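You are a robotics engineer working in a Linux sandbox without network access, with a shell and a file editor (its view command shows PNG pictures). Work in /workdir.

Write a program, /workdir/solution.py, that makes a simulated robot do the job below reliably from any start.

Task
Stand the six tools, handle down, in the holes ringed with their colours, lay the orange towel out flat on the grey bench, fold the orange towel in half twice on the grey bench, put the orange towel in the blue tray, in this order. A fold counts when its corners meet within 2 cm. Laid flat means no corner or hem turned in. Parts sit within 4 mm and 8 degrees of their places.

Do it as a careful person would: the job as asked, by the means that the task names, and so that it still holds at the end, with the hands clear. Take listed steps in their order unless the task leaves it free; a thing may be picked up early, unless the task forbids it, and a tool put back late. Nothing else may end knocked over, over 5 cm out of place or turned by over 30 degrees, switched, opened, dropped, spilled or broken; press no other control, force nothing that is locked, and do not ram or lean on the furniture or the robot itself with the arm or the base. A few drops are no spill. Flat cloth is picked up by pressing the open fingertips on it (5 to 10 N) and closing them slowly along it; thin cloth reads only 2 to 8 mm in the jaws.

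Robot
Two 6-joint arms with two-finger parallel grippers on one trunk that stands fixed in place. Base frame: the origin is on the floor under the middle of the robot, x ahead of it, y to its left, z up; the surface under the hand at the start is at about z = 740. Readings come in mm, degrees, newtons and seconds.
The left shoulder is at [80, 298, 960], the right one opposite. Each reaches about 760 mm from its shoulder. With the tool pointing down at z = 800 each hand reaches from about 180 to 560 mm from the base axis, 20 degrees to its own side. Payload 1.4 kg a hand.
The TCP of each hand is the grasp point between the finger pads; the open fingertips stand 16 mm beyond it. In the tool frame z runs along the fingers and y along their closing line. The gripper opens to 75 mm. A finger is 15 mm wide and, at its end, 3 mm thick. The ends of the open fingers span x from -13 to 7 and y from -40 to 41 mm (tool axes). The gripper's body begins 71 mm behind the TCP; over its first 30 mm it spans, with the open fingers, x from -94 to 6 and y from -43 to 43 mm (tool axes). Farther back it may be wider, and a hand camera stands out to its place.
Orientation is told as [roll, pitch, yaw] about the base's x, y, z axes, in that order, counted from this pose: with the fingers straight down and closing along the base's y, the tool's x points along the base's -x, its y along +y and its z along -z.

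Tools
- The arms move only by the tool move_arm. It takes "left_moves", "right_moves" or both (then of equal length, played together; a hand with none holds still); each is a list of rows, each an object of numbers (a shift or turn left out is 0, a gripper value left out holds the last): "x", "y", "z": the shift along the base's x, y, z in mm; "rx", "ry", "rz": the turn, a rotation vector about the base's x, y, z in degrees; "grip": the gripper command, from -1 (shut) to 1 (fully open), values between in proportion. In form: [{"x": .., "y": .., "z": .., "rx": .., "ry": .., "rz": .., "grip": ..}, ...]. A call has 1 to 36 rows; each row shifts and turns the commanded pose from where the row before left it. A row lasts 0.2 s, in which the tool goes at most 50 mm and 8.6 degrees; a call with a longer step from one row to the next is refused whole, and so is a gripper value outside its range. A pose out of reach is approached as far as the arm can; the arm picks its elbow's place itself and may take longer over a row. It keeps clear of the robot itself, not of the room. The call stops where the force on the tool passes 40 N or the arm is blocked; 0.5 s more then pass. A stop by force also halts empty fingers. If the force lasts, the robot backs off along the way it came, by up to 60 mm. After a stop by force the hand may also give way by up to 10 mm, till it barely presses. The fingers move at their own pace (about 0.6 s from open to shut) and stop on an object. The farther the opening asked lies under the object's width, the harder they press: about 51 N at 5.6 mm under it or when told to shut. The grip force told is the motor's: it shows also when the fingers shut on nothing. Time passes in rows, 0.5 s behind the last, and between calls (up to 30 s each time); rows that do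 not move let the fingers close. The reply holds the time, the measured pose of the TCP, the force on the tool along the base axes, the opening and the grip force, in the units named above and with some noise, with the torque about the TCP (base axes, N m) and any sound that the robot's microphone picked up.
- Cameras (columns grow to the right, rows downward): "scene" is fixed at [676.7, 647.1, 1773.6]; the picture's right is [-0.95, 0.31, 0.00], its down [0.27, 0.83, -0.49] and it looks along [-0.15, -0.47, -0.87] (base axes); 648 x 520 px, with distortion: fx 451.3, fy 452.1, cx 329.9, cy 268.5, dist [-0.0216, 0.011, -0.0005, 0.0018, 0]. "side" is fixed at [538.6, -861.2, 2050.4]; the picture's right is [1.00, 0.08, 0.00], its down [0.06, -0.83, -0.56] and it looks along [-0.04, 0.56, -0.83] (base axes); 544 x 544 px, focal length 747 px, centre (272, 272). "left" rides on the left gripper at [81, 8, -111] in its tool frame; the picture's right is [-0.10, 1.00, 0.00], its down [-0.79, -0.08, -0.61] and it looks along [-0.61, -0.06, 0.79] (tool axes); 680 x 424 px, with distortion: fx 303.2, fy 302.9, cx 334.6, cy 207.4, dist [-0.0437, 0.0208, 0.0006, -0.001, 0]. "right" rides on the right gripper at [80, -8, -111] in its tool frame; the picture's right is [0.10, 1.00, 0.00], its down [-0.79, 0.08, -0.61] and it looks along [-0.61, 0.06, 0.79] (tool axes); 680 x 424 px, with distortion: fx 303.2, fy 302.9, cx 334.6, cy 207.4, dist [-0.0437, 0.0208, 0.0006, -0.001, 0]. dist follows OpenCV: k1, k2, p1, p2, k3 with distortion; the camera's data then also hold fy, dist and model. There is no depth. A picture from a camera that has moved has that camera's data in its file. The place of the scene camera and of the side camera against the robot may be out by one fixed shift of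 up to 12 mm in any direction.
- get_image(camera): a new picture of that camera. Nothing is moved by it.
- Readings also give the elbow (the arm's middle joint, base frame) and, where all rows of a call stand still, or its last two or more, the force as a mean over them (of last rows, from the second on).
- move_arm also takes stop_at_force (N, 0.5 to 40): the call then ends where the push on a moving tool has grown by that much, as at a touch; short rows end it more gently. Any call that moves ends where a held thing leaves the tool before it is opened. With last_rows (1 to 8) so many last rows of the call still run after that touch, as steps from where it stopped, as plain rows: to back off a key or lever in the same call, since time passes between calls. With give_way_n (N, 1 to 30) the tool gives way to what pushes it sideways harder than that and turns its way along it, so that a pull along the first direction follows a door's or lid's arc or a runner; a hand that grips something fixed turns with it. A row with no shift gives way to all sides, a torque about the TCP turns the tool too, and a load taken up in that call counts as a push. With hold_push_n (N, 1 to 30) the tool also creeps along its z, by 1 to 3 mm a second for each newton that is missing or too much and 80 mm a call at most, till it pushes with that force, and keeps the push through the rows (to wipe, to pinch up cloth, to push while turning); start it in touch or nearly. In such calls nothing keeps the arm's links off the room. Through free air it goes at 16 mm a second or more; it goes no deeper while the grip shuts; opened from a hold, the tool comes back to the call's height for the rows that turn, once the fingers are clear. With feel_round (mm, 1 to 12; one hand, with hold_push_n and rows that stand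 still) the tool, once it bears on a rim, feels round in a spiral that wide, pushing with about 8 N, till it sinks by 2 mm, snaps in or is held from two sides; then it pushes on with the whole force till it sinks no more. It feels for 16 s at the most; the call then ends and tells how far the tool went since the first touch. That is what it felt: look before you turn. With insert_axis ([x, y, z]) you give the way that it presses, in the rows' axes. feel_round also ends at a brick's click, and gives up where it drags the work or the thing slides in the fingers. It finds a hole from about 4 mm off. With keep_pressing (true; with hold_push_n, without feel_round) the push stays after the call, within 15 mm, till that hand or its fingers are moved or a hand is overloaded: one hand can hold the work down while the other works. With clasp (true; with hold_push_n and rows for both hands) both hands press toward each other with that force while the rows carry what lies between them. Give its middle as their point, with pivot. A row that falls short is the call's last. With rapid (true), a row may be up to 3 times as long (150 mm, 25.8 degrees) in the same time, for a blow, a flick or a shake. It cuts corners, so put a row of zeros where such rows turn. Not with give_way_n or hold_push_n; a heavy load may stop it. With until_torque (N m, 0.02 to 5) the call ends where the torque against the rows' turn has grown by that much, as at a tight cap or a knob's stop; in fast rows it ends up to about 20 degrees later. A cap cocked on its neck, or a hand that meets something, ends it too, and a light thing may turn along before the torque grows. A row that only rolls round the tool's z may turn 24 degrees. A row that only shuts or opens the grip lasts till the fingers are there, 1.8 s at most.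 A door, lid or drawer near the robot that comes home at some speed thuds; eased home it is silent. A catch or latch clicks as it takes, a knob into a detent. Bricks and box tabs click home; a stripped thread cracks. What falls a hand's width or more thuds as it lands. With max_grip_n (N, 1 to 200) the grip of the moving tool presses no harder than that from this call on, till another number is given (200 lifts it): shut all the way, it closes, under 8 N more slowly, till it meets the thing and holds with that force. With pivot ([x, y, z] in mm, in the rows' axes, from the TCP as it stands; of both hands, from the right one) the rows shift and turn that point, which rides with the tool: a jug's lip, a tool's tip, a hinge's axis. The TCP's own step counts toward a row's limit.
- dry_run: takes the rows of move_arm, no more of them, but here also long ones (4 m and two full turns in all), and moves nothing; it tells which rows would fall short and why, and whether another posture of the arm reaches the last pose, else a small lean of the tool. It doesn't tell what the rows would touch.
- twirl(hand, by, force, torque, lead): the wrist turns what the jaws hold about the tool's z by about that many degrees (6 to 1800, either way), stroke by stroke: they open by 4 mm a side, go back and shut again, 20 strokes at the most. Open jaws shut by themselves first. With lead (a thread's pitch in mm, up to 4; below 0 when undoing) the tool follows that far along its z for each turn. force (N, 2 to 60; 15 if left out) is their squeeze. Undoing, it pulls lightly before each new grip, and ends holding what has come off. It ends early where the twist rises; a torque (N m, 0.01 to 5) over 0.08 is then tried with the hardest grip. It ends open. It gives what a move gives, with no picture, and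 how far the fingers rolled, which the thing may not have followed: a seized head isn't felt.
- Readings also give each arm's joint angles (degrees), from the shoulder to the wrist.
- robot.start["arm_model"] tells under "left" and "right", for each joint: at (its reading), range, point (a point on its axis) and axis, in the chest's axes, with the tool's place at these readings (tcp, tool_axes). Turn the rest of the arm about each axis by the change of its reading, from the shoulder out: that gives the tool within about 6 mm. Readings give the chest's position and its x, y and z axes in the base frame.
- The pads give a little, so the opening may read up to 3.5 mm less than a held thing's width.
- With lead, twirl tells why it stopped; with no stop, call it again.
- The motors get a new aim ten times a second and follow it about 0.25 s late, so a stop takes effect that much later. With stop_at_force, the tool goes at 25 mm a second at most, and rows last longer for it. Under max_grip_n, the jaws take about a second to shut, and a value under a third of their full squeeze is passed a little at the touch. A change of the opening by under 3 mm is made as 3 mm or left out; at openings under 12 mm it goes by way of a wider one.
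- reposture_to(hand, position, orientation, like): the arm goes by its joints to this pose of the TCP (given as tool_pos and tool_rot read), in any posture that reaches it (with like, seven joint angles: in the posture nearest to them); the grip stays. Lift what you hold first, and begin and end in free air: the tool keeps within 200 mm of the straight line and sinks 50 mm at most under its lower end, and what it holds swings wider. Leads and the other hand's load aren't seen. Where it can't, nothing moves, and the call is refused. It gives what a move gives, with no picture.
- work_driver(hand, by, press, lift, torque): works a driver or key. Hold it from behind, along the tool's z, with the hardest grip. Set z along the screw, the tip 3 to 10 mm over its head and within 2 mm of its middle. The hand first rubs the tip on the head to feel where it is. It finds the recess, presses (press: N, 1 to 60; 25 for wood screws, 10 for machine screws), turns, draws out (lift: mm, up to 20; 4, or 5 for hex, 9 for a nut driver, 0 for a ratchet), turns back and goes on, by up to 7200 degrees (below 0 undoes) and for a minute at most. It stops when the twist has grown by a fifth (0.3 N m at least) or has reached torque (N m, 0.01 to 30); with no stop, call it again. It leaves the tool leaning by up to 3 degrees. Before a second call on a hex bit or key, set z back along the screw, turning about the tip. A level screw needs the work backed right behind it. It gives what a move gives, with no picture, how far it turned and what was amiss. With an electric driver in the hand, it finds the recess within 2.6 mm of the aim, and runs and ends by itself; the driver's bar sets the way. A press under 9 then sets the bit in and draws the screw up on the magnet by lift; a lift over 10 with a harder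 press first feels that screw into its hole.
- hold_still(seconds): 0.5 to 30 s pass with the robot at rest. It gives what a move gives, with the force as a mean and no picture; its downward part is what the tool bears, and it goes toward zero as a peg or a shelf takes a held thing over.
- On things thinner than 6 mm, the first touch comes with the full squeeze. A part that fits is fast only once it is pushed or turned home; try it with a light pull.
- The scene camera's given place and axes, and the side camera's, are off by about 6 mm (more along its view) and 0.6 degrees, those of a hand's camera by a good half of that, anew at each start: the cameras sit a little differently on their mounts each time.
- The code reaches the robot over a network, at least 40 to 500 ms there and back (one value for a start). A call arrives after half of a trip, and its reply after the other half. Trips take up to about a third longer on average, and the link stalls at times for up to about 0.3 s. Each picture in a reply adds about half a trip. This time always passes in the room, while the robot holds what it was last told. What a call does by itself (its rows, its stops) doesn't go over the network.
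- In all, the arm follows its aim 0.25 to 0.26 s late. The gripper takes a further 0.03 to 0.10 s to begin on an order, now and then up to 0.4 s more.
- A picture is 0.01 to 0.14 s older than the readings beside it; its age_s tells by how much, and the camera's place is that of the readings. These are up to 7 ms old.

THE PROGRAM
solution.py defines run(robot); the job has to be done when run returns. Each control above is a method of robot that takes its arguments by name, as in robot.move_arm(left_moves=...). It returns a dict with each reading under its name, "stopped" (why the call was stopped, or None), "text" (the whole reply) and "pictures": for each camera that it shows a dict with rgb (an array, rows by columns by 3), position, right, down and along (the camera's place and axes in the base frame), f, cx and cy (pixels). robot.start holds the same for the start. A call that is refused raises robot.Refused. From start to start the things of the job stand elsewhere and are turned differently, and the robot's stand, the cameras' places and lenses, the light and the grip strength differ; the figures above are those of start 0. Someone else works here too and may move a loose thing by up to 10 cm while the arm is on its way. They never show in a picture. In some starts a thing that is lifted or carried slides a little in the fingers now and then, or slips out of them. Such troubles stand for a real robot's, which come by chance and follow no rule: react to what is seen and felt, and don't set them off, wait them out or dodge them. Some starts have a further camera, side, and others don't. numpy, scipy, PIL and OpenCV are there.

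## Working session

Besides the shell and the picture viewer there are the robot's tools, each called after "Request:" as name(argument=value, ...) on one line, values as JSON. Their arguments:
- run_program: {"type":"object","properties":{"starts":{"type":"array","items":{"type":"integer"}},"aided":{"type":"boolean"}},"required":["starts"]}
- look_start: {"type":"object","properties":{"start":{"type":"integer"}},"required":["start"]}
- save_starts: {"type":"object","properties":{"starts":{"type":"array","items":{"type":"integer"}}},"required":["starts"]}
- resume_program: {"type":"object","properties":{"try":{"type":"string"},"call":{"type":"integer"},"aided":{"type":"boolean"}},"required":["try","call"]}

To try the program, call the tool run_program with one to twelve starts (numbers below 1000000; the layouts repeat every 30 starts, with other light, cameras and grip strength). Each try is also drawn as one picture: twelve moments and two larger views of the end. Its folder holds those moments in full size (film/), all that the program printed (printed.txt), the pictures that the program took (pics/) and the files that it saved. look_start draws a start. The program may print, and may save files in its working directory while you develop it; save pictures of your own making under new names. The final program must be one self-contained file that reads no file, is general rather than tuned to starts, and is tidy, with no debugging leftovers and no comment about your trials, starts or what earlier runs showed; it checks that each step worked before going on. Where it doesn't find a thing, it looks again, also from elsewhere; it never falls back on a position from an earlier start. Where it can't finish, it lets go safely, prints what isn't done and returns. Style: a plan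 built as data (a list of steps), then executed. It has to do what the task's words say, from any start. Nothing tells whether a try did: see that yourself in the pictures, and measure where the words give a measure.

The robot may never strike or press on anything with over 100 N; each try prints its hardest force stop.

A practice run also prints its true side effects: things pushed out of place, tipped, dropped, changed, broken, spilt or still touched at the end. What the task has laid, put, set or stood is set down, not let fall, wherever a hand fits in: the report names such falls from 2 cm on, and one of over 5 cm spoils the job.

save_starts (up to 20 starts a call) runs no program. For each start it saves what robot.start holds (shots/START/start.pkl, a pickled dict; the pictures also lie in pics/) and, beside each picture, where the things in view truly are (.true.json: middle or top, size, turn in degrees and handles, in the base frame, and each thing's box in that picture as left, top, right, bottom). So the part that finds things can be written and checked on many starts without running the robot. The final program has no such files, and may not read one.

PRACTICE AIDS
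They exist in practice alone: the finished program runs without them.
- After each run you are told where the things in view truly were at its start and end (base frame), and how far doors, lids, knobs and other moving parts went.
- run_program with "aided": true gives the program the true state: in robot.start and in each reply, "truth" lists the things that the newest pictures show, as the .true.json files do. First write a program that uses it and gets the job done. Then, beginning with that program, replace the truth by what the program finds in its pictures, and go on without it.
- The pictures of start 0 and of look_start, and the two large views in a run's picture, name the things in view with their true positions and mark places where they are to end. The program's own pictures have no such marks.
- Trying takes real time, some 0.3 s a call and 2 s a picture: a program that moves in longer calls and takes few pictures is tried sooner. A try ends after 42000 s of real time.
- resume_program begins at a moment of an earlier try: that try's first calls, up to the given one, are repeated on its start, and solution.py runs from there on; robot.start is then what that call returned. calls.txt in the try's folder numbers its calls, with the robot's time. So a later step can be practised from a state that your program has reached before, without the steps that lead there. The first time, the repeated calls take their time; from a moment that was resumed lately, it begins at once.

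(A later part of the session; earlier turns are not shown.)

```bash
cd /workdir; cat dev/src/20_views.py dev/src/40_arms.py
```

```text
# ---------------------------------------------------------------- pictures

def camera_pose(picture):
    u, _, v = np.linalg.svd(np.column_stack([picture['right'], picture['down'], picture['along']]))
    return np.array(picture['position'], float), u @ v


def sample(image, uv):
    """Image values at pixel places; whole numbers are the pixels' corners."""
    uv = np.clip(uv, -1e4, 1e4).astype(np.float32) - 0.5
    return cv2.remap(image, uv[..., 0], uv[..., 1], cv2.INTER_LINEAR)


class View:
    """A picture, with the best known pose of its camera."""

    def __init__(self, name, picture, pose):
        self.name, self.rgb, self.pose = name, picture['rgb'], pose
        self.focal = np.array([picture['f'], picture.get('fy', picture['f'])])
        self.centre = np.array([picture['cx'], picture['cy']])
        self.dist = np.array(picture.get('dist', np.zeros(5)), float)
        self.lab = cv2.cvtColor(self.rgb.astype(np.float32) / 255, cv2.COLOR_RGB2Lab)
        self.free = np.ones(self.rgb.shape[:2], np.float32)

    def project(self, points, pose=None):
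        C, R = pose or self.pose
        local = (np.asarray(points, float) - C) @ R
        depth = np.maximum(local[..., 2], 1e-3)
        x, y = local[..., 0] / depth, local[..., 1] / depth
        k1, k2, p1, p2, k3 = self.dist
        r2 = np.minimum(x * x + y * y, 4)
        s = 1 + r2 * (k1 + r2 * (k2 + r2 * k3))
        bent = np.stack([x * s + 2 * p1 * x * y + p2 * (r2 + 2 * x * x), y * s + p1 * (r2 + 2 * y * y) + 2 * p2 * x * y], -1)
        return bent * self.focal + self.centre

    def rays(self, uv):
        uv = np.asarray(uv, float)
        xy = cv2.undistortPoints(((uv - self.centre) / self.focal).reshape(-1, 1, 2), np.eye(3), self.dist).reshape(uv.shape)
        return unit(np.concatenate([xy, np.ones_like(xy[..., :1])], -1)) @ self.pose[1].T

    def on_level(self, uv, z):
        d = self.rays(uv)
        return self.pose[0] + d * (z - self.pose[0][2]) / np.minimum(d[..., 2:], -1e-3)

    def hide(self, parts):
        """Marks what lies behind these convex parts as not to be read."""
        for part in parts:
            if ((part - self.pose[0]) @ self.pose[1][:, 2]).min() > 5:
                cv2.fillConvexPoly(self.free, cv2.convexHull(np.round(np.clip(self.project(part), -4000, 4000)).astype(np.int32)), 0)

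    def sees(self, points, pose=None):
        return sample(self.free, self.project(points, pose)[None])[0] > 0.99

    def edges(self, points, tangents, reach, pose=None, signs=None):
        """Seeks the picture's edge across each model edge; signs give the expected Lab step along the normal."""
        uv = self.project(points, pose)
        tangent = unit(self.project(points + 0.5 * tangents, pose) - uv)
        normal = tangent[:, ::-1] * [1, -1]
        s = np.arange(-reach - 2, reach + 2.01, 0.5)
        lines = uv[:, None] + s[:, None] * normal[:, None]
        profile = sum(sample(self.lab, lines + k * tangent[:, None]) for k in (-1, 0, 1)) / 3
        slope = 2 * gaussian_filter1d(profile, 1.4, axis=1, order=1)
        strength = length(slope * [0.6, 1, 1]) if signs is None else np.einsum('nsc,nc->ns', slope, signs)
        usable = sample(self.free, lines) > 0.99
        usable[:, 3:-3] &= usable[:, :-6] & usable[:, 6:]
        peaks = (strength[:, 1:-1] >= strength[:, :-2]) & (strength[:, 1:-1] >= strength[:, 2:]) & usable[:, 1:-1]
        merit = np.where(peaks, strength[:, 1:-1] * np.exp(-0.5 * (s[1:-1] / reach) ** 2), 0)[:, 3:-3]
        i, k = np.arange(len(uv)), merit.argmax(1) + 4
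        a, b, c = strength[i, k - 1], strength[i, k], strength[i, k + 1]
        shift = s[k] + 0.25 * (a - c) / np.minimum(a - 2 * b + c, -1e-6)
        found = (merit.max(1) > 0) & (b > 1.5) & usable[:, len(s) // 2]
        return uv + shift[:, None] * normal, normal, found


class Plan:
    """A level grid of square cells on which pictures are laid out as seen from above."""

    def __init__(self, low, high, cell):
        self.low, self.cell = np.array(low[:2], float), cell
        self.shape = tuple(np.ceil((np.array(high[:2]) - self.low) / cell).astype(int) + 1)
        self.xy = self.low + cell * np.stack(np.indices(self.shape), -1)

    def lay(self, view, image, z):
        return sample(image, view.project(np.dstack([self.xy, np.full(self.shape, z)])))

    def index(self, points):
        return (np.asarray(points, float)[..., :2] - self.low) / self.cell

    def read(self, grid, points):
        ij = self.index(points)
        return sample(grid.astype(np.float32), ij[..., ::-1].reshape(-1, ij.shape[-2] if ij.ndim > 1 else 1, 2) + 0.5).reshape(ij.shape[:-1])

    def fill(self, polygon):
        grid = np.zeros(self.shape, np.uint8)
        cv2.fillPoly(grid, [np.round(self.index(polygon)[:, ::-1] * 16).astype(np.int32)], 1, shift=4)
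        return grid > 0


# Hue, its tolerance, and the least saturation of each colour.
HUES = {'red': (2, 10, 0.45), 'yellow': (47, 8, 0.62), 'green': (135, 40, 0.3), 'blue': (212, 22, 0.35),
        'purple': (275, 32, 0.28), 'orange': (20, 11, 0.5)}


def colour_mask(view, colour):
    hsv = cv2.cvtColor(cv2.GaussianBlur(view.rgb, (0, 0), 0.7).astype(np.float32) / 255, cv2.COLOR_RGB2HSV)
    if colour == 'black':
        level = np.percentile(hsv[..., 2], 70)
        return (hsv[..., 2] < 0.42 * level) * (hsv[..., 1] * hsv[..., 2] < 0.09) * view.free
    hue, tolerance, saturation = HUES[colour]
    return ((abs(wrap(hsv[..., 0] - hue)) < tolerance) & (hsv[..., 1] > saturation) & (hsv[..., 2] > 0.1)) * view.free


# ---------------------------------------------------------------- arms

FULL_OPENING = 75.0
FINGERTIPS = np.array([[5.8, -39.0, 13.5], [5.8, 39.0, 13.5]])
# How far the command must lead each joint before it moves, upward and downward in angle.
FRICTION = np.array([[0.3, 1.5, 0.85, 1.3, 1.1, 0.85], [-0.3, -1.45, -1.35, -1.3, -1.1, -0.85]])
GEAR_PLAY = np.array([0.25, 0.0, 0.0, 0.0, 0.1, 0.1])
STIFFNESS = np.array([80.0, 80.0, 80.0, 10.0, 10.0, 10.0])  # N m for one radian
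WRIST_LEAD = np.array([0.0, 0.0, 0.0, 0.6, 0.6, 0.6])  # rows by which the slow wrist is led
# Spread of an arm's errors: six joint offsets, the camera's shift and turn, the wrist's sag.
ARM_ERROR_SPREAD = np.array([1.0, 1.0, 1.2, 2.0, 2.0, 2.0, 3.5, 3.5, 3.5, 0.35, 0.35, 0.35, 0.4])

# Cuts through a finger: tool z, the x of its slanting edge, its thickness.
FINGER_CUTS = ((16, -7, 3), (-10, -29, 9), (-32, -49, 15), (-42, -65, 19), (-55, -95, 24), (-70, -97, 27))


def box_corners(low, high):
    return np.array([[x, y, z] for x in (low[0], high[0]) for y in (low[1], high[1]) for z in (low[2], high[2])], float)


def gripper_parts(opening):
    """Convex parts of the hand, each by its corners in the tool's frame."""
    parts = [box_corners((-94, -43, -101), (6, 43, -71)), box_corners((-80, -35, -200), (-8, 35, -101)), box_corners((72, -20, -134), (96, 20, -109))]
    for side in (-1, 1):
        cuts = [[(x, side * (opening / 2 + y), z) for x in (7, edge) for y in (0, thickness)] for z, edge, thickness in FINGER_CUTS]
        parts += [np.array(a + b, float) for a, b in zip(cuts, cuts[1:])]
    return parts


@lru_cache(maxsize=None)
def gripper_points(opening, count=5):
    """Points all over the hand, in the tool's frame."""
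    pairs = [(a, b) for part in gripper_parts(opening) for k, a in enumerate(part) for b in part[k + 1:]]
    return np.unique(np.round([a + s * (b - a) for a, b in pairs for s in np.linspace(0, 1, count)]), axis=0)


def body_of(side, pose, opening):
    """Centres and radii of balls that cover the hand and its arm."""
    q = inverse(side, *pose)
    (shoulder, elbow, pitch, wrist), _ = arm_chain(side, q)
    crook = elbow + rz(q[0]) @ ry(q[1] + q[2]) @ [-60, 0, 0]
    motor = wrist + rz(q[0]) @ ry(q[1:4].sum()) @ [-66, 0, 0]
    links = [(shoulder + elbow) / 2, elbow, *np.linspace(crook, pitch, 5), wrist, motor]
    hand = pose[0] + gripper_points(5 * round(opening / 5), 3) @ pose[1].T
    return np.vstack([links, hand]), np.append([35, 45, 40, 36, 36, 38, 50, 42, 46], np.zeros(len(hand)))


class Arm:
    """One arm: what it reads, what it was told, and its calibration."""

    def __init__(self, name, start):
        self.name, self.side = name, SIDES[name]
        self.errors = np.zeros(len(ARM_ERROR_SPREAD))
        self.q, self.way = None, np.zeros(6)
        self.read(start)
        self.aim = self.q.copy()
        p, R = forward(self.side, self.q)
        C, axes = camera_pose(start['pictures'][name])
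        self.given_mount = R.T @ (C - p), R.T @ axes

    def read(self, reply):
        R = Rotation.from_euler('xyz', reply[self.name + '_tool_rot'], degrees=True).as_matrix() @ hand_axes(0)
        self.note(inverse(self.side, np.array(reply[self.name + '_tool_pos']), R))
        self.width = reply[self.name + '_gripper_width']
        self.force = np.array(reply.get(self.name + '_mean force', reply[self.name + '_ft_force']))

    def read_picture(self, picture):
        C, axes = camera_pose(picture)
        R = axes @ self.given_mount[1].T
        self.note(inverse(self.side, C - R @ self.given_mount[0], R))

    def note(self, q):
        if self.q is not None:
            self.way = np.clip(self.way + (q - self.q) / np.maximum(GEAR_PLAY, 0.2), -1, 1)
        self.q = q

    def true_joints(self, q, way=0.0, errors=None):
        errors = self.errors if errors is None else errors
        reach = UPPER_ARM * np.sin(np.radians(q[1])) + FOREARM * np.sin(np.radians(q[1] + q[2] - ELBOW_BEND))
        sag = np.array([0, 0.0013 * (reach - 300), 0, (0.9 + errors[12]) * np.sin(np.radians(q[1:4].sum())), 0, 0])
        return q + errors[:6] + sag - GEAR_PLAY * way

    def joints_for(self, pose):
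        q = inverse(self.side, *pose)
        return 2 * q - self.true_joints(q)

    def slack(self, pose):
        q = self.joints_for(pose)
        return slack(q) if q[2] > ELBOW_BEND + 3 else q[2] - 24 - length(forward(self.side, self.true_joints(q))[0] - pose[0]) / 3

    @property
    def pose(self):
        return forward(self.side, self.true_joints(self.q, self.way))

    def mount(self, errors=None):
        return nudged(self.given_mount, (self.errors if errors is None else errors)[6:12])

    def camera(self, pose=None, errors=None):
        (p, R), (C, axes) = pose or self.pose, self.mount(errors)
        return p + R @ C, R @ axes

    def tool_for(self, camera):
        C, axes = self.mount()
        R = camera[1] @ axes.T
        return camera[0] - R @ C, R

    def hide_gripper(self, view):
        """Marks the fingers and the gripper's body as not to be read in this hand's picture."""
        half = self.width / 2
        parts = [[(x, y, z) for x, z in ((9, -69), (-90, -69), (9, -90)) for y in (-60, 60)]]
        for s in (-1, 1):
            parts.append([(x, s * (half + y), z) for x, z, thick in ((8, 17, 4), (-5, 17, 4), (8, -8, 7), (-22, -8, 7)) for y in (-0.5, thick)])
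            parts.append([(x, s * (half + y), z) for x, z, thick in ((8, -8, 7), (-22, -8, 7), (9, -50, 19), (9, -70, 21), (-72, -70, 21))
                          for y in (-0.5, thick)])
        for part in parts:
            hull = cv2.convexHull(np.round(view.project(part, self.mount())).astype(np.int32))
            cv2.fillConvexPoly(view.free, hull, 0)
        view.free = cv2.erode(view.free, np.ones((3, 3)))

    def lean_for(self, q, force):
        """How far the command must lie beyond the joints for the tool to push with this force."""
        return np.degrees(np.degrees(jacobian(self.side, q)[:3].T @ force / 1000) / STIFFNESS)

    def aims(self, track):
        """Commands, one for each row, that take the joints along a track in spite of their friction."""
        where, lead, out = self.q.copy(), np.clip(self.aim - self.q, FRICTION[1], FRICTION[0]), []
        for k, q in enumerate(track):
            step = q - where
            moves = abs(step) > 0.12
            lead = np.where(moves, np.where(step > 0, FRICTION[0], FRICTION[1]), lead)
            where = np.where(moves, q, where)
            out.append(where + lead + WRIST_LEAD * (track[min(k + 1, len(track) - 1)] - q))
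        return out


def pose_between(a, b, share):
    return a[0] + share * (b[0] - a[0]), turn(share * turn_of(b[1] @ a[1].T)) @ a[1]


class Rig:
    """Both arms and all cameras."""

    def __init__(self, robot):
        self.robot = robot
        self.arms = {name: Arm(name, robot.start) for name in SIDES}
        self.left, self.right = self.arms['left'], self.arms['right']
        self.fixed = {name: camera_pose(p) for name, p in robot.start['pictures'].items() if name not in SIDES}
        self.stopped = None

    def other(self, arm):
        return self.right if arm is self.left else self.left

    def look(self, name):
        picture = self.robot.get_image(camera=name)['pictures'][name]
        if name in self.fixed:
            return View(name, picture, self.fixed[name])
        arm = self.arms[name]
        arm.read_picture(picture)
        view = View(name, picture, arm.camera())
        view.joints = arm.q, arm.way
        arm.hide_gripper(view)
        return view

    def play(self, aims, grips=None, rest=0, **options):
        """Sends joint commands, a list for each arm, as rows; grips lists an opening (mm) or None for each of them."""
        grips = grips or {}
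        rows = {arm: [] for arm in aims}
        last = {arm: forward(arm.side, arm.aim) for arm in aims}
        for k in range(len(next(iter(aims.values())))):
            poses = {arm: forward(arm.side, aims[arm][k]) for arm in aims}
            steps = {arm: np.append(poses[arm][0] - last[arm][0], turn_of(poses[arm][1] @ last[arm][1].T)) for arm in aims}
            parts = 1 + int(max(max(length(s[:3]) / 49, length(s[3:]) / 8.5) for s in steps.values()))
            for arm in aims:
                row = dict(zip(('x', 'y', 'z', 'rx', 'ry', 'rz'), (steps[arm] / parts).tolist()))
                if arm in grips and grips[arm][k] is not None:
                    row['grip'] = float(np.clip(2 * grips[arm][k] / FULL_OPENING - 1, -1, 1))
                rows[arm] += [row] * parts
            last = poses
        count = len(next(iter(rows.values()))) + rest
        for first in range(0, count, 36):
            reply = self.robot.move_arm(**{arm.name + '_moves': (rows[arm] + [{}] * rest)[first:first + 36] for arm in aims}, **options)
            self.take(reply)
            if self.stopped:
                break
        for arm in aims:
            arm.aim = arm.q.copy() if self.stopped else aims[arm][-1]
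        return not self.stopped

    def take(self, reply):
        self.stopped = reply['stopped']
        for arm in self.arms.values():
            arm.read(reply)

    def tracks(self, paths, speed, straight=True):
        """Joint tracks, row by row, through the waypoints of each arm; all arms pass their waypoints together."""
        last = {arm: arm.pose for arm in paths}
        tracks = {arm: [] for arm in paths}
        for k in range(len(next(iter(paths.values())))):
            ends = {arm: (arm.joints_for(last[arm]), arm.joints_for(paths[arm][k])) for arm in paths}
            need = max(max(length(paths[arm][k][0] - last[arm][0]) / (0.2 * speed), length(turn_of(paths[arm][k][1] @ last[arm][1].T)) / 6.5,
                           abs(ends[arm][1] - ends[arm][0]).max() / 7) for arm in paths)
            shares = np.linspace(0, 1, int(np.ceil(need + 1e-6)) + 1)[1:]
            for arm in paths:
                a, b = ends[arm]
                tracks[arm] += [arm.joints_for(pose_between(last[arm], paths[arm][k], s)) if straight else a + s * (b - a) for s in shares]
                last[arm] = paths[arm][k]
        return tracks

    def move(self, paths, speed=160.0, straight=True, openings=None, rest=1, push=None):
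        """Moves the arms through their waypoints, setting the openings at the outset and pushing as told all along."""
        aims = {}
        for arm, track in self.tracks(paths, speed, straight).items():
            track = [np.clip(q, [-170, -80, 20, -86, -86, -116], [170, 115, 172, 86, 86, 116]) for q in track]
            aims[arm] = [a + (0 if push is None else arm.lean_for(q, push)) for a, q in zip(arm.aims(track), track)]
        grips = {arm: [opening] * len(aims[arm]) for arm, opening in (openings or {}).items()}
        return self.play(aims, grips, rest)

    def grip(self, arms, openings, rest=0, **options):
        """Takes the fingers through a list of openings, one for each row, with the arms at rest."""
        return self.play({arm: [arm.aim] * len(openings) for arm in arms}, {arm: openings for arm in arms}, rest, **options)

    def settle(self, goals, tolerance=1.5, point=np.zeros(3), weights=(1, 1, 1), tries=5, swing=True):
        """Works the joints free of their friction until a point of each tool is at its goal; tells the largest miss."""
        for attempt in range(tries + 1):
            aims, worst = {}, 0.0
            for arm, goal in goals.items():
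                p, R = arm.pose
                miss = np.append((goal[0] + goal[1] @ point - p - R @ point) * weights, turn_of(goal[1] @ R.T))
                worst = max(worst, length(miss[:3]))
                if length(miss[:3]) < tolerance and length(miss[3:]) < 1.5 + tolerance / 2:
                    continue
                J = jacobian(arm.side, arm.q)
                J[:3] = (J[:3] + np.radians(np.cross(J[3:].T, R @ point)).T) * np.array(weights)[:, None]
                free, scale = np.array([swing] + [True] * 5), np.array([1, 1, 1, 0.6, 0.6, 0.6])
                for _ in range(2):
                    A = J * scale[:, None] * free
                    step = np.linalg.solve(A.T @ A + np.diag([0.6, 0.6, 0.6, 0.05, 0.05, 0.02]), A.T @ (miss * scale))
                    free = abs(step) > [0.12, 0.15, 0.15, 0.05, 0.05, 0.3]
                lead = arm.aim - arm.q
                needed = np.where(step > 0, FRICTION[0], FRICTION[1]) * 0.9
                needed = np.where(lead / needed > 0.75, lead, needed)
                aims[arm] = [arm.q + np.where(free, step + needed, 0.6 * lead)]
            if not aims or attempt == tries:
                break
            self.play(aims, rest=2)
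        return worst
```

```bash
cd /workdir; cat dev/src/50_survey.py dev/src/65_reach.py dev/src/70_cloth.py
```

```text
# ---------------------------------------------------------------- what stands on the bench

PLATFORM = (0, 0, 828), (168, 435, 35)  # middle and half size of the slab that the arms stand on
TRAY_HALF, TRAY_WALL, TRAY_TOP, TRAY_FLOOR = np.array([150.0, 120.0]), 6.0, 30.0, 4.0


def box_gap(points, centre, half):
    outside = abs(points - centre) - half
    return length(np.maximum(outside, 0)) + np.minimum(outside.max(-1), 0)


def tool_gap(points, handle):
    end, axis = handle
    s = np.clip((points - end) @ axis, 0, TOOL_LENGTH)
    return length(points - end - np.outer(s, axis)) - np.where(s > HANDLE_LENGTH + 15, HEAD_RADIUS, HANDLE_RADIUS)


def level_pose(xy, yaw):
    return at_height(xy, BENCH), rz(yaw)


class Fixture:
    """A rigid thing with a frame of its own, which pictures of its edges keep up to date."""
    middle = np.zeros(3)

    def __init__(self, pose):
        self.pose = pose

    @property
    def yaw(self):
        return heading(self.pose[1][:, 0])

    def to_base(self, points):
        return self.pose[0] + np.asarray(points, float) @ self.pose[1].T

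    def to_local(self, points):
        return (np.asarray(points, float) - self.pose[0]) @ self.pose[1]

    def placed(self, pose):
        return chain(self.pose, pose)

    def anchor(self, view, guesses=()):
        """The thing's frame as the view shows it, or None; it is sought where it was and at the guessed frames."""
        trials = [(self.pose, 3.0, 0.5, (6, 4, 3, 2)), (self.pose, 4.0, 0.5, (16, 10, 6, 4, 3, 2))]
        trials += [(guess, 12.0, 1.5, (12, 8, 5, 3, 2)) for guess in guesses]
        best = (None, None, 0, 0.0)
        for frame, shift, twist, reaches in trials:
            fit = fit_camera(view, chain(undo(frame), view.pose), np.repeat([shift, twist], 3), self.edges, reaches)
            best = max(best, fit, key=lambda f: f[2])
            if best[3] > 0.85:
                break
        pose, _, agree, share = best
        frame = chain(view.pose, undo(pose)) if agree >= 22 and share > 0.5 else None
        LOG('   anchor', type(self).__name__, view.name, agree, share, frame and frame[0] + frame[1] @ self.middle - self.to_base(self.middle))
        if frame and agree >= 50:
            R = rz(heading(frame[1][:, 0]))
            self.pose = frame[0] + (frame[1] - R) @ self.middle, R
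        return frame


class Board(Fixture):
    """The board: which tool belongs in which notch, and where the tools lie that do not stand yet."""

    def __init__(self, pose, notches):
        super().__init__(pose)
        self.notches = notches
        self.lying = {colour: self.in_notch(colour) for colour in COLOURS}

    def in_notch(self, colour):
        return np.array([NOTCH_X[self.notches[colour]], HANDLE_END_Y, NOTCH_Z]), np.array([0.0, -1.0, 0.0])

    def edges(self, eye):
        return board_edges(eye, self.lying)

    def gap(self, points, but=None):
        points = self.to_local(points)
        return np.min([box_gap(points, (0, 0, 0), (*BOARD_HALF, BOARD_TOP))] + [box_gap(points, (-40, y, 0), (130, 4, RAIL_TOP)) for y in RAIL_Y]
                      + [tool_gap(points, handle) for colour, handle in self.lying.items() if colour != but], axis=0)


class Stand(Fixture):
    """The stand, in the frame that the board has while the stand is at its place on it."""
    middle = np.array([STAND_X, 0.0, STAND_TOP])

    def __init__(self, pose, rings):
        super().__init__(pose)
        self.rings, self.filled = rings, set()

    def hole(self, colour):
        return hole_place(self.rings[colour])

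    def in_hole(self, colour):
        return self.hole(colour) - HOLE_DEPTH * UP, UP

    def edges(self, eye):
        return stand_edges(eye, self.rings)

    def gap(self, points):
        points = self.to_local(points)
        return np.min([box_gap(points, (STAND_X, 0, 0), (*STAND_HALF, STAND_TOP))] + [tool_gap(points, self.in_hole(c)) for c in self.filled], axis=0)


class Tray(Fixture):
    """The tray, in a frame on the bench under its middle, x along its length."""

    def gap(self, points):
        points = self.to_local(points)
        wall = abs(box_gap(points[:, :2], 0, TRAY_HALF - TRAY_WALL / 2)) - TRAY_WALL / 2
        return np.maximum(wall, points[:, 2] - TRAY_TOP)


class Scene:
    """The robot and all that is known about the bench."""

    def __init__(self, robot):
        self.rig = Rig(robot)
        self.board = self.stand = self.tray = None

    def gap(self, points, but=None):
        """How far each point is from the rigid things on the bench."""
        return np.min([self.board.gap(points, but)] + [thing.gap(points) for thing in (self.stand, self.tray) if thing and thing is not but], axis=0)

    def clearance(self, points, but=None):
        """The least distance of these points from the bench and the rigid things on it."""
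        return min(points[:, 2].min() - BENCH, self.gap(points, but).min())

    def room(self, arm, pose, opening, other=None, but=None):
        """The least distance of an arm from the things, the robot and the other arm; the fingertips may touch the bench."""
        centres, radii = body_of(arm.side, pose, opening)
        gaps = np.minimum(self.gap(centres, but), box_gap(centres, *PLATFORM))
        behind_tips = (centres - pose[0]) @ pose[1][:, 2] < -20
        room = min((gaps - radii).min(), centres[behind_tips, 2].min() - BENCH)
        if other is not None:
            others, sizes = body_of(-arm.side, other, 45)
            room = min(room, (cdist(centres, others) - radii[:, None] - sizes).min() - 6)
        return room


# ---------------------------------------------------------------- finding the board and calibrating on it

def viewing_pose(arm, target, distance, yaw, roll=0.0):
    """A hand pose that shows the target in the free upper half of the picture, as nearly from above as the arm allows."""
    for lean in range(0, 70, 4):
        R = hand_axes(yaw, lean, roll)
        pose = target - distance * R @ unit([-0.43, 0, 0.9]) - R @ arm.mount()[0], R
        if arm.slack(pose) > 6 and pose[0][0] > 200 and pose[0][2] > BENCH + 120:
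            return pose
    return None


def sight_board(view, board, stand):
    """The camera's pose against the untouched board from this picture alone, with its information matrix, or None."""
    marks = {c: np.array([end + s * axis for s in np.linspace(8, HANDLE_LENGTH - 8, 8)] + [stand.hole(c) + 10 * along(a) for a in range(0, 360, 60)])
             for c, (end, axis) in board.lying.items() if c != 'black'}
    pose = align_colours(view, chain(undo(board.pose), view.pose), marks)
    for spread, reaches in (((10.0, 1.5), (8, 5, 3) if view.name in SIDES else (4, 3)), ((30.0, 4.0), (3, 2))):
        pose, information, agree, share = fit_camera(view, pose, np.repeat(spread, 3), lambda eye: np.hstack([board.edges(eye), stand.edges(eye)]), reaches)
    LOG('  sight', view.name, agree, share)
    return (pose, information) if agree > 70 and share > 0.7 else None


def calibrate(rig, place, sightings, fingertips):
    """Fits the board's place, the arms' errors and the fixed cameras to all sightings of the board at once."""
    names = list(rig.arms) + list(rig.fixed)
    spreads = [ARM_ERROR_SPREAD if name in rig.arms else np.repeat([6.0, 0.5], 3) for name in names]
    cuts = np.cumsum([3] + [len(s) for s in spreads])[:-1]
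    floor = np.diag(np.repeat([0.7, 0.15], 3) ** 2)
    weights = [np.linalg.cholesky(np.linalg.inv(3 * np.linalg.inv(information) + floor)).T for _, _, information in sightings]

    def misfit(x):
        place, *errors = np.split(x, cuts)
        errors, trial = dict(zip(names, errors)), undo(level_pose(place, place[2]))
        out = [x[3:] / np.concatenate(spreads)]
        for (view, seen, _), weight in zip(sightings, weights):
            e = errors[view.name]
            if view.name in rig.arms:
                arm = rig.arms[view.name]
                pose = chain(trial, arm.camera(forward(arm.side, arm.true_joints(*view.joints, e)), e))
            else:
                pose = chain(trial, nudged(view.pose, e))
            out.append(weight @ np.append(pose[0] - seen[0], turn_of(pose[1] @ seen[1].T)))
        for view, tips in fingertips:
            out.append((view.project(FINGERTIPS, rig.arms[view.name].mount(errors[view.name])) - tips).ravel() / 0.8)
        return np.concatenate(out)

    solved = least_squares(misfit, np.append(place, np.zeros(sum(map(len, spreads)))), loss='soft_l1', f_scale=2.0, max_nfev=25)
    misses = length(solved.fun[len(solved.x) - 3:][:6 * len(sightings)].reshape(-1, 6))
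    if misses.max() > 8 and len(sightings) > 6:
        return calibrate(rig, place, [s for s, miss in zip(sightings, misses) if miss < misses.max()], fingertips)
    place, *errors = np.split(solved.x, cuts)
    return level_pose(place, place[2]), dict(zip(names, errors)), solved.fun


def rest_pose(arm):
    """Raised at its own side, out of the cameras' and the other arm's way."""
    return np.array([260.0, 400.0 * arm.side, 1020.0]), hand_axes(25 * arm.side, 20)


def look_at(rig, arm, target, distance, swerve=0.0):
    """A picture of the target from above by this hand, or None if it is out of the arm's range."""
    pose = viewing_pose(arm, target, distance, heading(target - arm_base(arm.side)) + swerve)
    if pose is None:
        return None
    rig.move({arm: [raised(arm.pose, max(pose[0][2] - arm.pose[0][2], 0)), (at_height(pose[0], max(pose[0][2], BENCH + 215)), pose[1])]}, straight=False, rest=4)
    return rig.look(arm.name)


def withdraw(rig):
    """Raises both hands and takes them to their rest."""
    rig.move({arm: [raised(arm.pose, max(BENCH + 215 - arm.pose[0][2], 0))] for arm in rig.arms.values()}, rest=0)
    rig.move({arm: [rest_pose(arm)] for arm in rig.arms.values()}, straight=False, rest=3)


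# Looks at the board by each hand: the place along it, the distance, the hand's heading and its roll.
SURVEY_SHOTS = {'left': ((-20, 330, 0, 0), (20, 260, -45, 10), (60, 250, 30, -12), (-60, 260, 85, 0), (10, 250, 70, -25), (0, 280, 110, 15)),
                'right': ((-20, 430, 55, 0), (30, 380, 25, 20), (0, 380, 95, -10), (-30, 420, 75, 15), (0, 400, 45, -15), (20, 330, 65, 5))}


def locate_board(rig):
    """The rough frame of the board, from the fixed cameras and, if need be, from several places of the left hand."""
    views = [rig.look(name) for name in list(rig.fixed) + ['left']]
    for xy in ((430, 280), (430, 80), (560, 400), None):
        place, yaw, score = max((search_board(view) for view in views), key=lambda found: found[2])
        if score > 0.45 or xy is None and score > 0.3:
            return level_pose(place, yaw), views
        views += [view for view in [xy and look_at(rig, rig.left, at_height(xy, BENCH), 400)] if view]
    raise Failure('the tool board is not in view')


def survey(scene):
    """Finds the board, reads its colours, looks at it from several sides with each hand, and calibrates."""
    rig = scene.rig
    rig.move({arm: [rest_pose(arm)] for arm in rig.arms.values()}, straight=False, openings=dict.fromkeys(rig.arms.values(), FULL_OPENING), rest=3)
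    for attempt in range(3):
        frame, views = locate_board(rig)
        for arm in (rig.right, rig.left):
            for x, distance, yaw, roll in SURVEY_SHOTS[arm.name]:
                pose = viewing_pose(arm, frame[0] + frame[1] @ [x, 0, NOTCH_Z], distance - 25 * attempt, yaw + 7 * attempt, roll)
                if pose is not None:
                    rig.move({arm: [pose]}, straight=False, rest=4)
                    views.append(rig.look(arm.name))
            if arm is rig.right:
                rig.move({arm: [rest_pose(arm)]}, straight=False)
        if learn_from(scene, views) or attempt == 2 and scene.board:
            return
        withdraw(rig)
    raise Failure('the tool board cannot be made out')


def learn_from(scene, views):
    """Reads the colours' order and calibrates; tells whether each hand saw the board often enough."""
    rig = scene.rig
    found = [(view, *search_board(view)) for view in views if view.name == 'left']
    place = np.median([(*xy, yaw) for _, xy, yaw, _ in found], axis=0)
    amounts = sum(score * (length(xy - place[:2]) < 25) * read_colours(view, xy, yaw) for view, xy, yaw, score in found)
    board, stand = Board(level_pose(place, place[2]), assign_colours(amounts[:, :6])), Stand(None, assign_colours(amounts[:, 6:]))
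    sightings = [(view, *seen) for view in views for seen in [sight_board(view, board, stand)] if seen]
    counts = [sum(view.name == name for view, _, _ in sightings) for name in SIDES]
    if counts[0] < 2:
        return False
    fingertips = []
    for arm in rig.arms.values():
        own = [view for view in views if view.name == arm.name]
        tips = find_fingertips(own) if len(own) > 3 else None
        if tips is not None and length(tips - own[0].project(FINGERTIPS, arm.given_mount)).max() < 30:
            fingertips.append((own[0], tips))
    board.pose, errors, fun = calibrate(rig, place, sightings, fingertips)
    stand.pose, scene.board, scene.stand = board.pose, board, stand
    for name, error in errors.items():
        if name in rig.arms:
            rig.arms[name].errors = error
        else:
            rig.fixed[name] = nudged(rig.fixed[name], error)
    LOG('survey', len(views), ''.join(v.name[0] for v, _, _ in sightings), len(fingertips), board.pose[0], board.yaw, 'cost', (fun ** 2).sum(), len(fun), errors)
    return min(counts) >= 3


# ---------------------------------------------------------------- choosing poses and ways that are clear

ROOM_WANTED, SLACK_WANTED = 9.0, 7.0


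def tips_at(point, R):
    """The pose in which the ends of the fingers are at this point, with their lowest corner at its height."""
    return point - 16 * R[:, 2] + 7 * abs(R[2, 0]) * UP, R


def tips_of(pose):
    return pose[0] - tips_at(np.zeros(3), pose[1])[0]


def yaw_of(R):
    """The heading that the hand has once it is set upright."""
    return wrap(heading((swing_onto(R[:, 2], -UP) @ R)[:, 1]) - 90)


def cheapest(scene, arm, options, opening, other, lifts=(0,), but=None):
    """The cost and pose of the best of the options (cost, pose); want of reach or room, at each of the lifts, adds to the cost."""
    best = (np.inf, None)
    for cost, pose in sorted(options, key=lambda option: option[0]):
        if cost >= best[0]:
            break
        cost += 10 * max(SLACK_WANTED - min(arm.slack(raised(pose, lift)) for lift in lifts), 0) ** 1.5
        if cost < best[0]:
            cost += 6 * max(ROOM_WANTED - min(scene.room(arm, raised(pose, lift), opening, other, but) for lift in lifts), 0) ** 1.5
            best = min(best, (cost, pose), key=lambda b: b[0])
    return best


def free_pose(scene, arm, point, R, opening, other=None, last=None):
    """The pose with the fingertips at the point that is turned least from R, and from the last one, yet in reach and clear."""
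    out, options = heading(point - arm_base(arm.side)), []
    for lean in range(-16, 90, 8):
        for roll in (0, -15, 15, -30, 30):
            tilt = turn(roll * along(out)) @ turn(-lean * along(out + 90))
            for swerve in range(-90, 91, 15):
                axes = tilt @ rz(swerve) @ R
                change = 0 if last is None else np.degrees(np.arccos(np.clip((np.trace(axes @ last.T) - 1) / 2, -1, 1)))
                options.append((abs(swerve) + 0.5 * abs(lean) + 0.8 * abs(roll) + 0.3 * change, tips_at(point, axes)))
    cost, pose = cheapest(scene, arm, options, opening, other)
    if cost > 400:
        raise Failure('the %s hand has no room or reach there' % arm.name)
    return pose


def travel(scene, goals, openings=None, rest=3):
    """Takes hands to their goals by a way that is high and wide enough to be clear."""
    rig = scene.rig
    widths = {arm: max(arm.width, (openings or {}).get(arm, 0)) for arm in goals}
    best = (-np.inf, None)
    for height, apart in ((70, 0), (70, 50), (130, 0), (130, 60), (200, 0), (200, 100), (270, 0), (270, 140)):
        paths = {}
        for arm, goal in goals.items():
            other = rig.other(arm)
            paths[arm] = []
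            for pose, beside in ((arm.pose, other.pose), (goal, goals.get(other, other.pose))):
                tips = tips_of(pose)
                away = apart * along(heading(tips - tips_of(beside))) * (length(tips - tips_of(beside)) < 350)
                paths[arm].append(free_pose(scene, arm, at_height(tips + away, max(tips[2], BENCH + height)), pose[1], widths[arm]))
            paths[arm].append(goal)
        poses = {arm: [forward(arm.side, arm.true_joints(q)) for q in track] for arm, track in rig.tracks(paths, 160, straight=False).items()}
        rooms = [min(scene.room(arm, poses[arm][k], widths[arm], poses[rig.other(arm)][k] if len(goals) > 1 else rig.other(arm).pose) for arm in goals)
                 for k in range(len(next(iter(poses.values()))))]
        spare = min(rooms) - min(rooms[0], rooms[-1], 2 * ROOM_WANTED)
        best = max(best, (spare, paths), key=lambda b: b[0])
        if spare > -3:
            break
    LOG('   travel', height, apart, best[0], min(rooms))
    rig.move(best[1], straight=False, openings=openings, rest=rest)


def carry(scene, ways, speed=130.0, rest=1):
    """Takes the fingertips straight through points, each with the axes that the hand should have there."""
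    rig = scene.rig
    last = {arm: arm.pose for arm in rig.arms.values()}
    ways = {arm: [(tips_of(arm.pose), arm.pose[1])] + way for arm, way in ways.items()}
    paths = {arm: [] for arm in ways}
    for k in range(1, len(next(iter(ways.values())))):
        steps = 1 + int(max(max(length(way[k][0] - way[k - 1][0]) / 110, length(turn_of(way[k][1] @ way[k - 1][1].T)) / 40) for way in ways.values()))
        for share in np.arange(1, steps + 1) / steps:
            before = dict(last)
            for checked in (False, True) if len(ways) > 1 else (True,):
                for arm, way in ways.items():
                    other = last[rig.other(arm)] if checked else None
                    last[arm] = free_pose(scene, arm, *pose_between(way[k - 1], way[k], share), arm.width, other, before[arm][1])
            for arm in ways:
                paths[arm].append(last[arm])
    LOG('   carry', {arm.name[0]: ' '.join('%d/%d/%d/%d' % (yaw_of(p[1]), np.degrees(np.arccos(-p[1][2, 2])), arm.slack(p), scene.room(arm, p, arm.width, paths[rig.other(arm)][k] if len(paths) > 1 else None)) for k, p in enumerate(path)) for arm, path in paths.items()})
    return rig.move(paths, speed, rest=rest)


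# ---------------------------------------------------------------- handling cloth

PINCH_OPENING, PINCH_FORCE = 66.0, 4.0


def pinch_pose(scene, arm, point, closing, other, later=None):
    """The cost and pose for a pinch at a point, closing as nearly along this heading as reach and room allow.

    later is a turn that the hand is to make afterwards, and where."""
    options = []
    for yaw in closing + np.arange(-180, 180, 10):
        cost = abs(wrap(yaw + 90 - closing, 180))
        if later:
            swing = heading(point - arm_base(arm.side))
            cost += 0.6 * max(abs(swing + wrap(yaw - swing) + later[0] - heading(later[1] - arm_base(arm.side))) - 100, 0)
        options += [(cost + 0.4 * abs(lean), tips_at(point, hand_axes(yaw, lean))) for lean in (0, 8, 16, 22, 28, 33, 38, -8, -16)]
    return cheapest(scene, arm, options, PINCH_OPENING, other, (0, 60))


def pinch(rig, grips, opening=PINCH_OPENING):
    """Presses the open fingertips on the cloth and closes them slowly along it.

    grips gives each arm's pose in touch with the bench, and how far the hand is to shift while it closes."""
    poses = {arm: pose for arm, (pose, _) in grips.items()}
    rig.move({arm: [raised(pose, 22)] for arm, pose in poses.items()}, openings=dict.fromkeys(grips, opening), rest=2)
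    rig.settle({arm: raised(pose, 22) for arm, pose in poses.items()}, 2.5, weights=(1, 1, 0.3), tries=2)
    rig.move({arm: [raised(pose, 3)] for arm, pose in poses.items()}, speed=45, rest=1)
    for _ in range(3):
        widths = np.append(np.linspace(min(max(arm.width for arm in grips), opening), 13, 9), 0)
        aims = {}
        for arm, ((p, R), shift) in grips.items():
            track = [arm.joints_for((p + UP + shift * (1 - w / opening), R)) for w in np.append(widths[0], widths)]
            aims[arm] = [a + arm.lean_for(q, -(PINCH_FORCE + 0.3 * (k % 2)) * UP) for k, (a, q) in enumerate(zip(arm.aims(track), track))]
        if rig.play(aims, dict.fromkeys(grips, [None, None, *widths[1:]]), rest=3):
            break
    LOG('  shut', *[x for arm, (pose, shift) in grips.items() for x in (arm.pose[0] - pose[0] - shift, arm.force, arm.width)])
```

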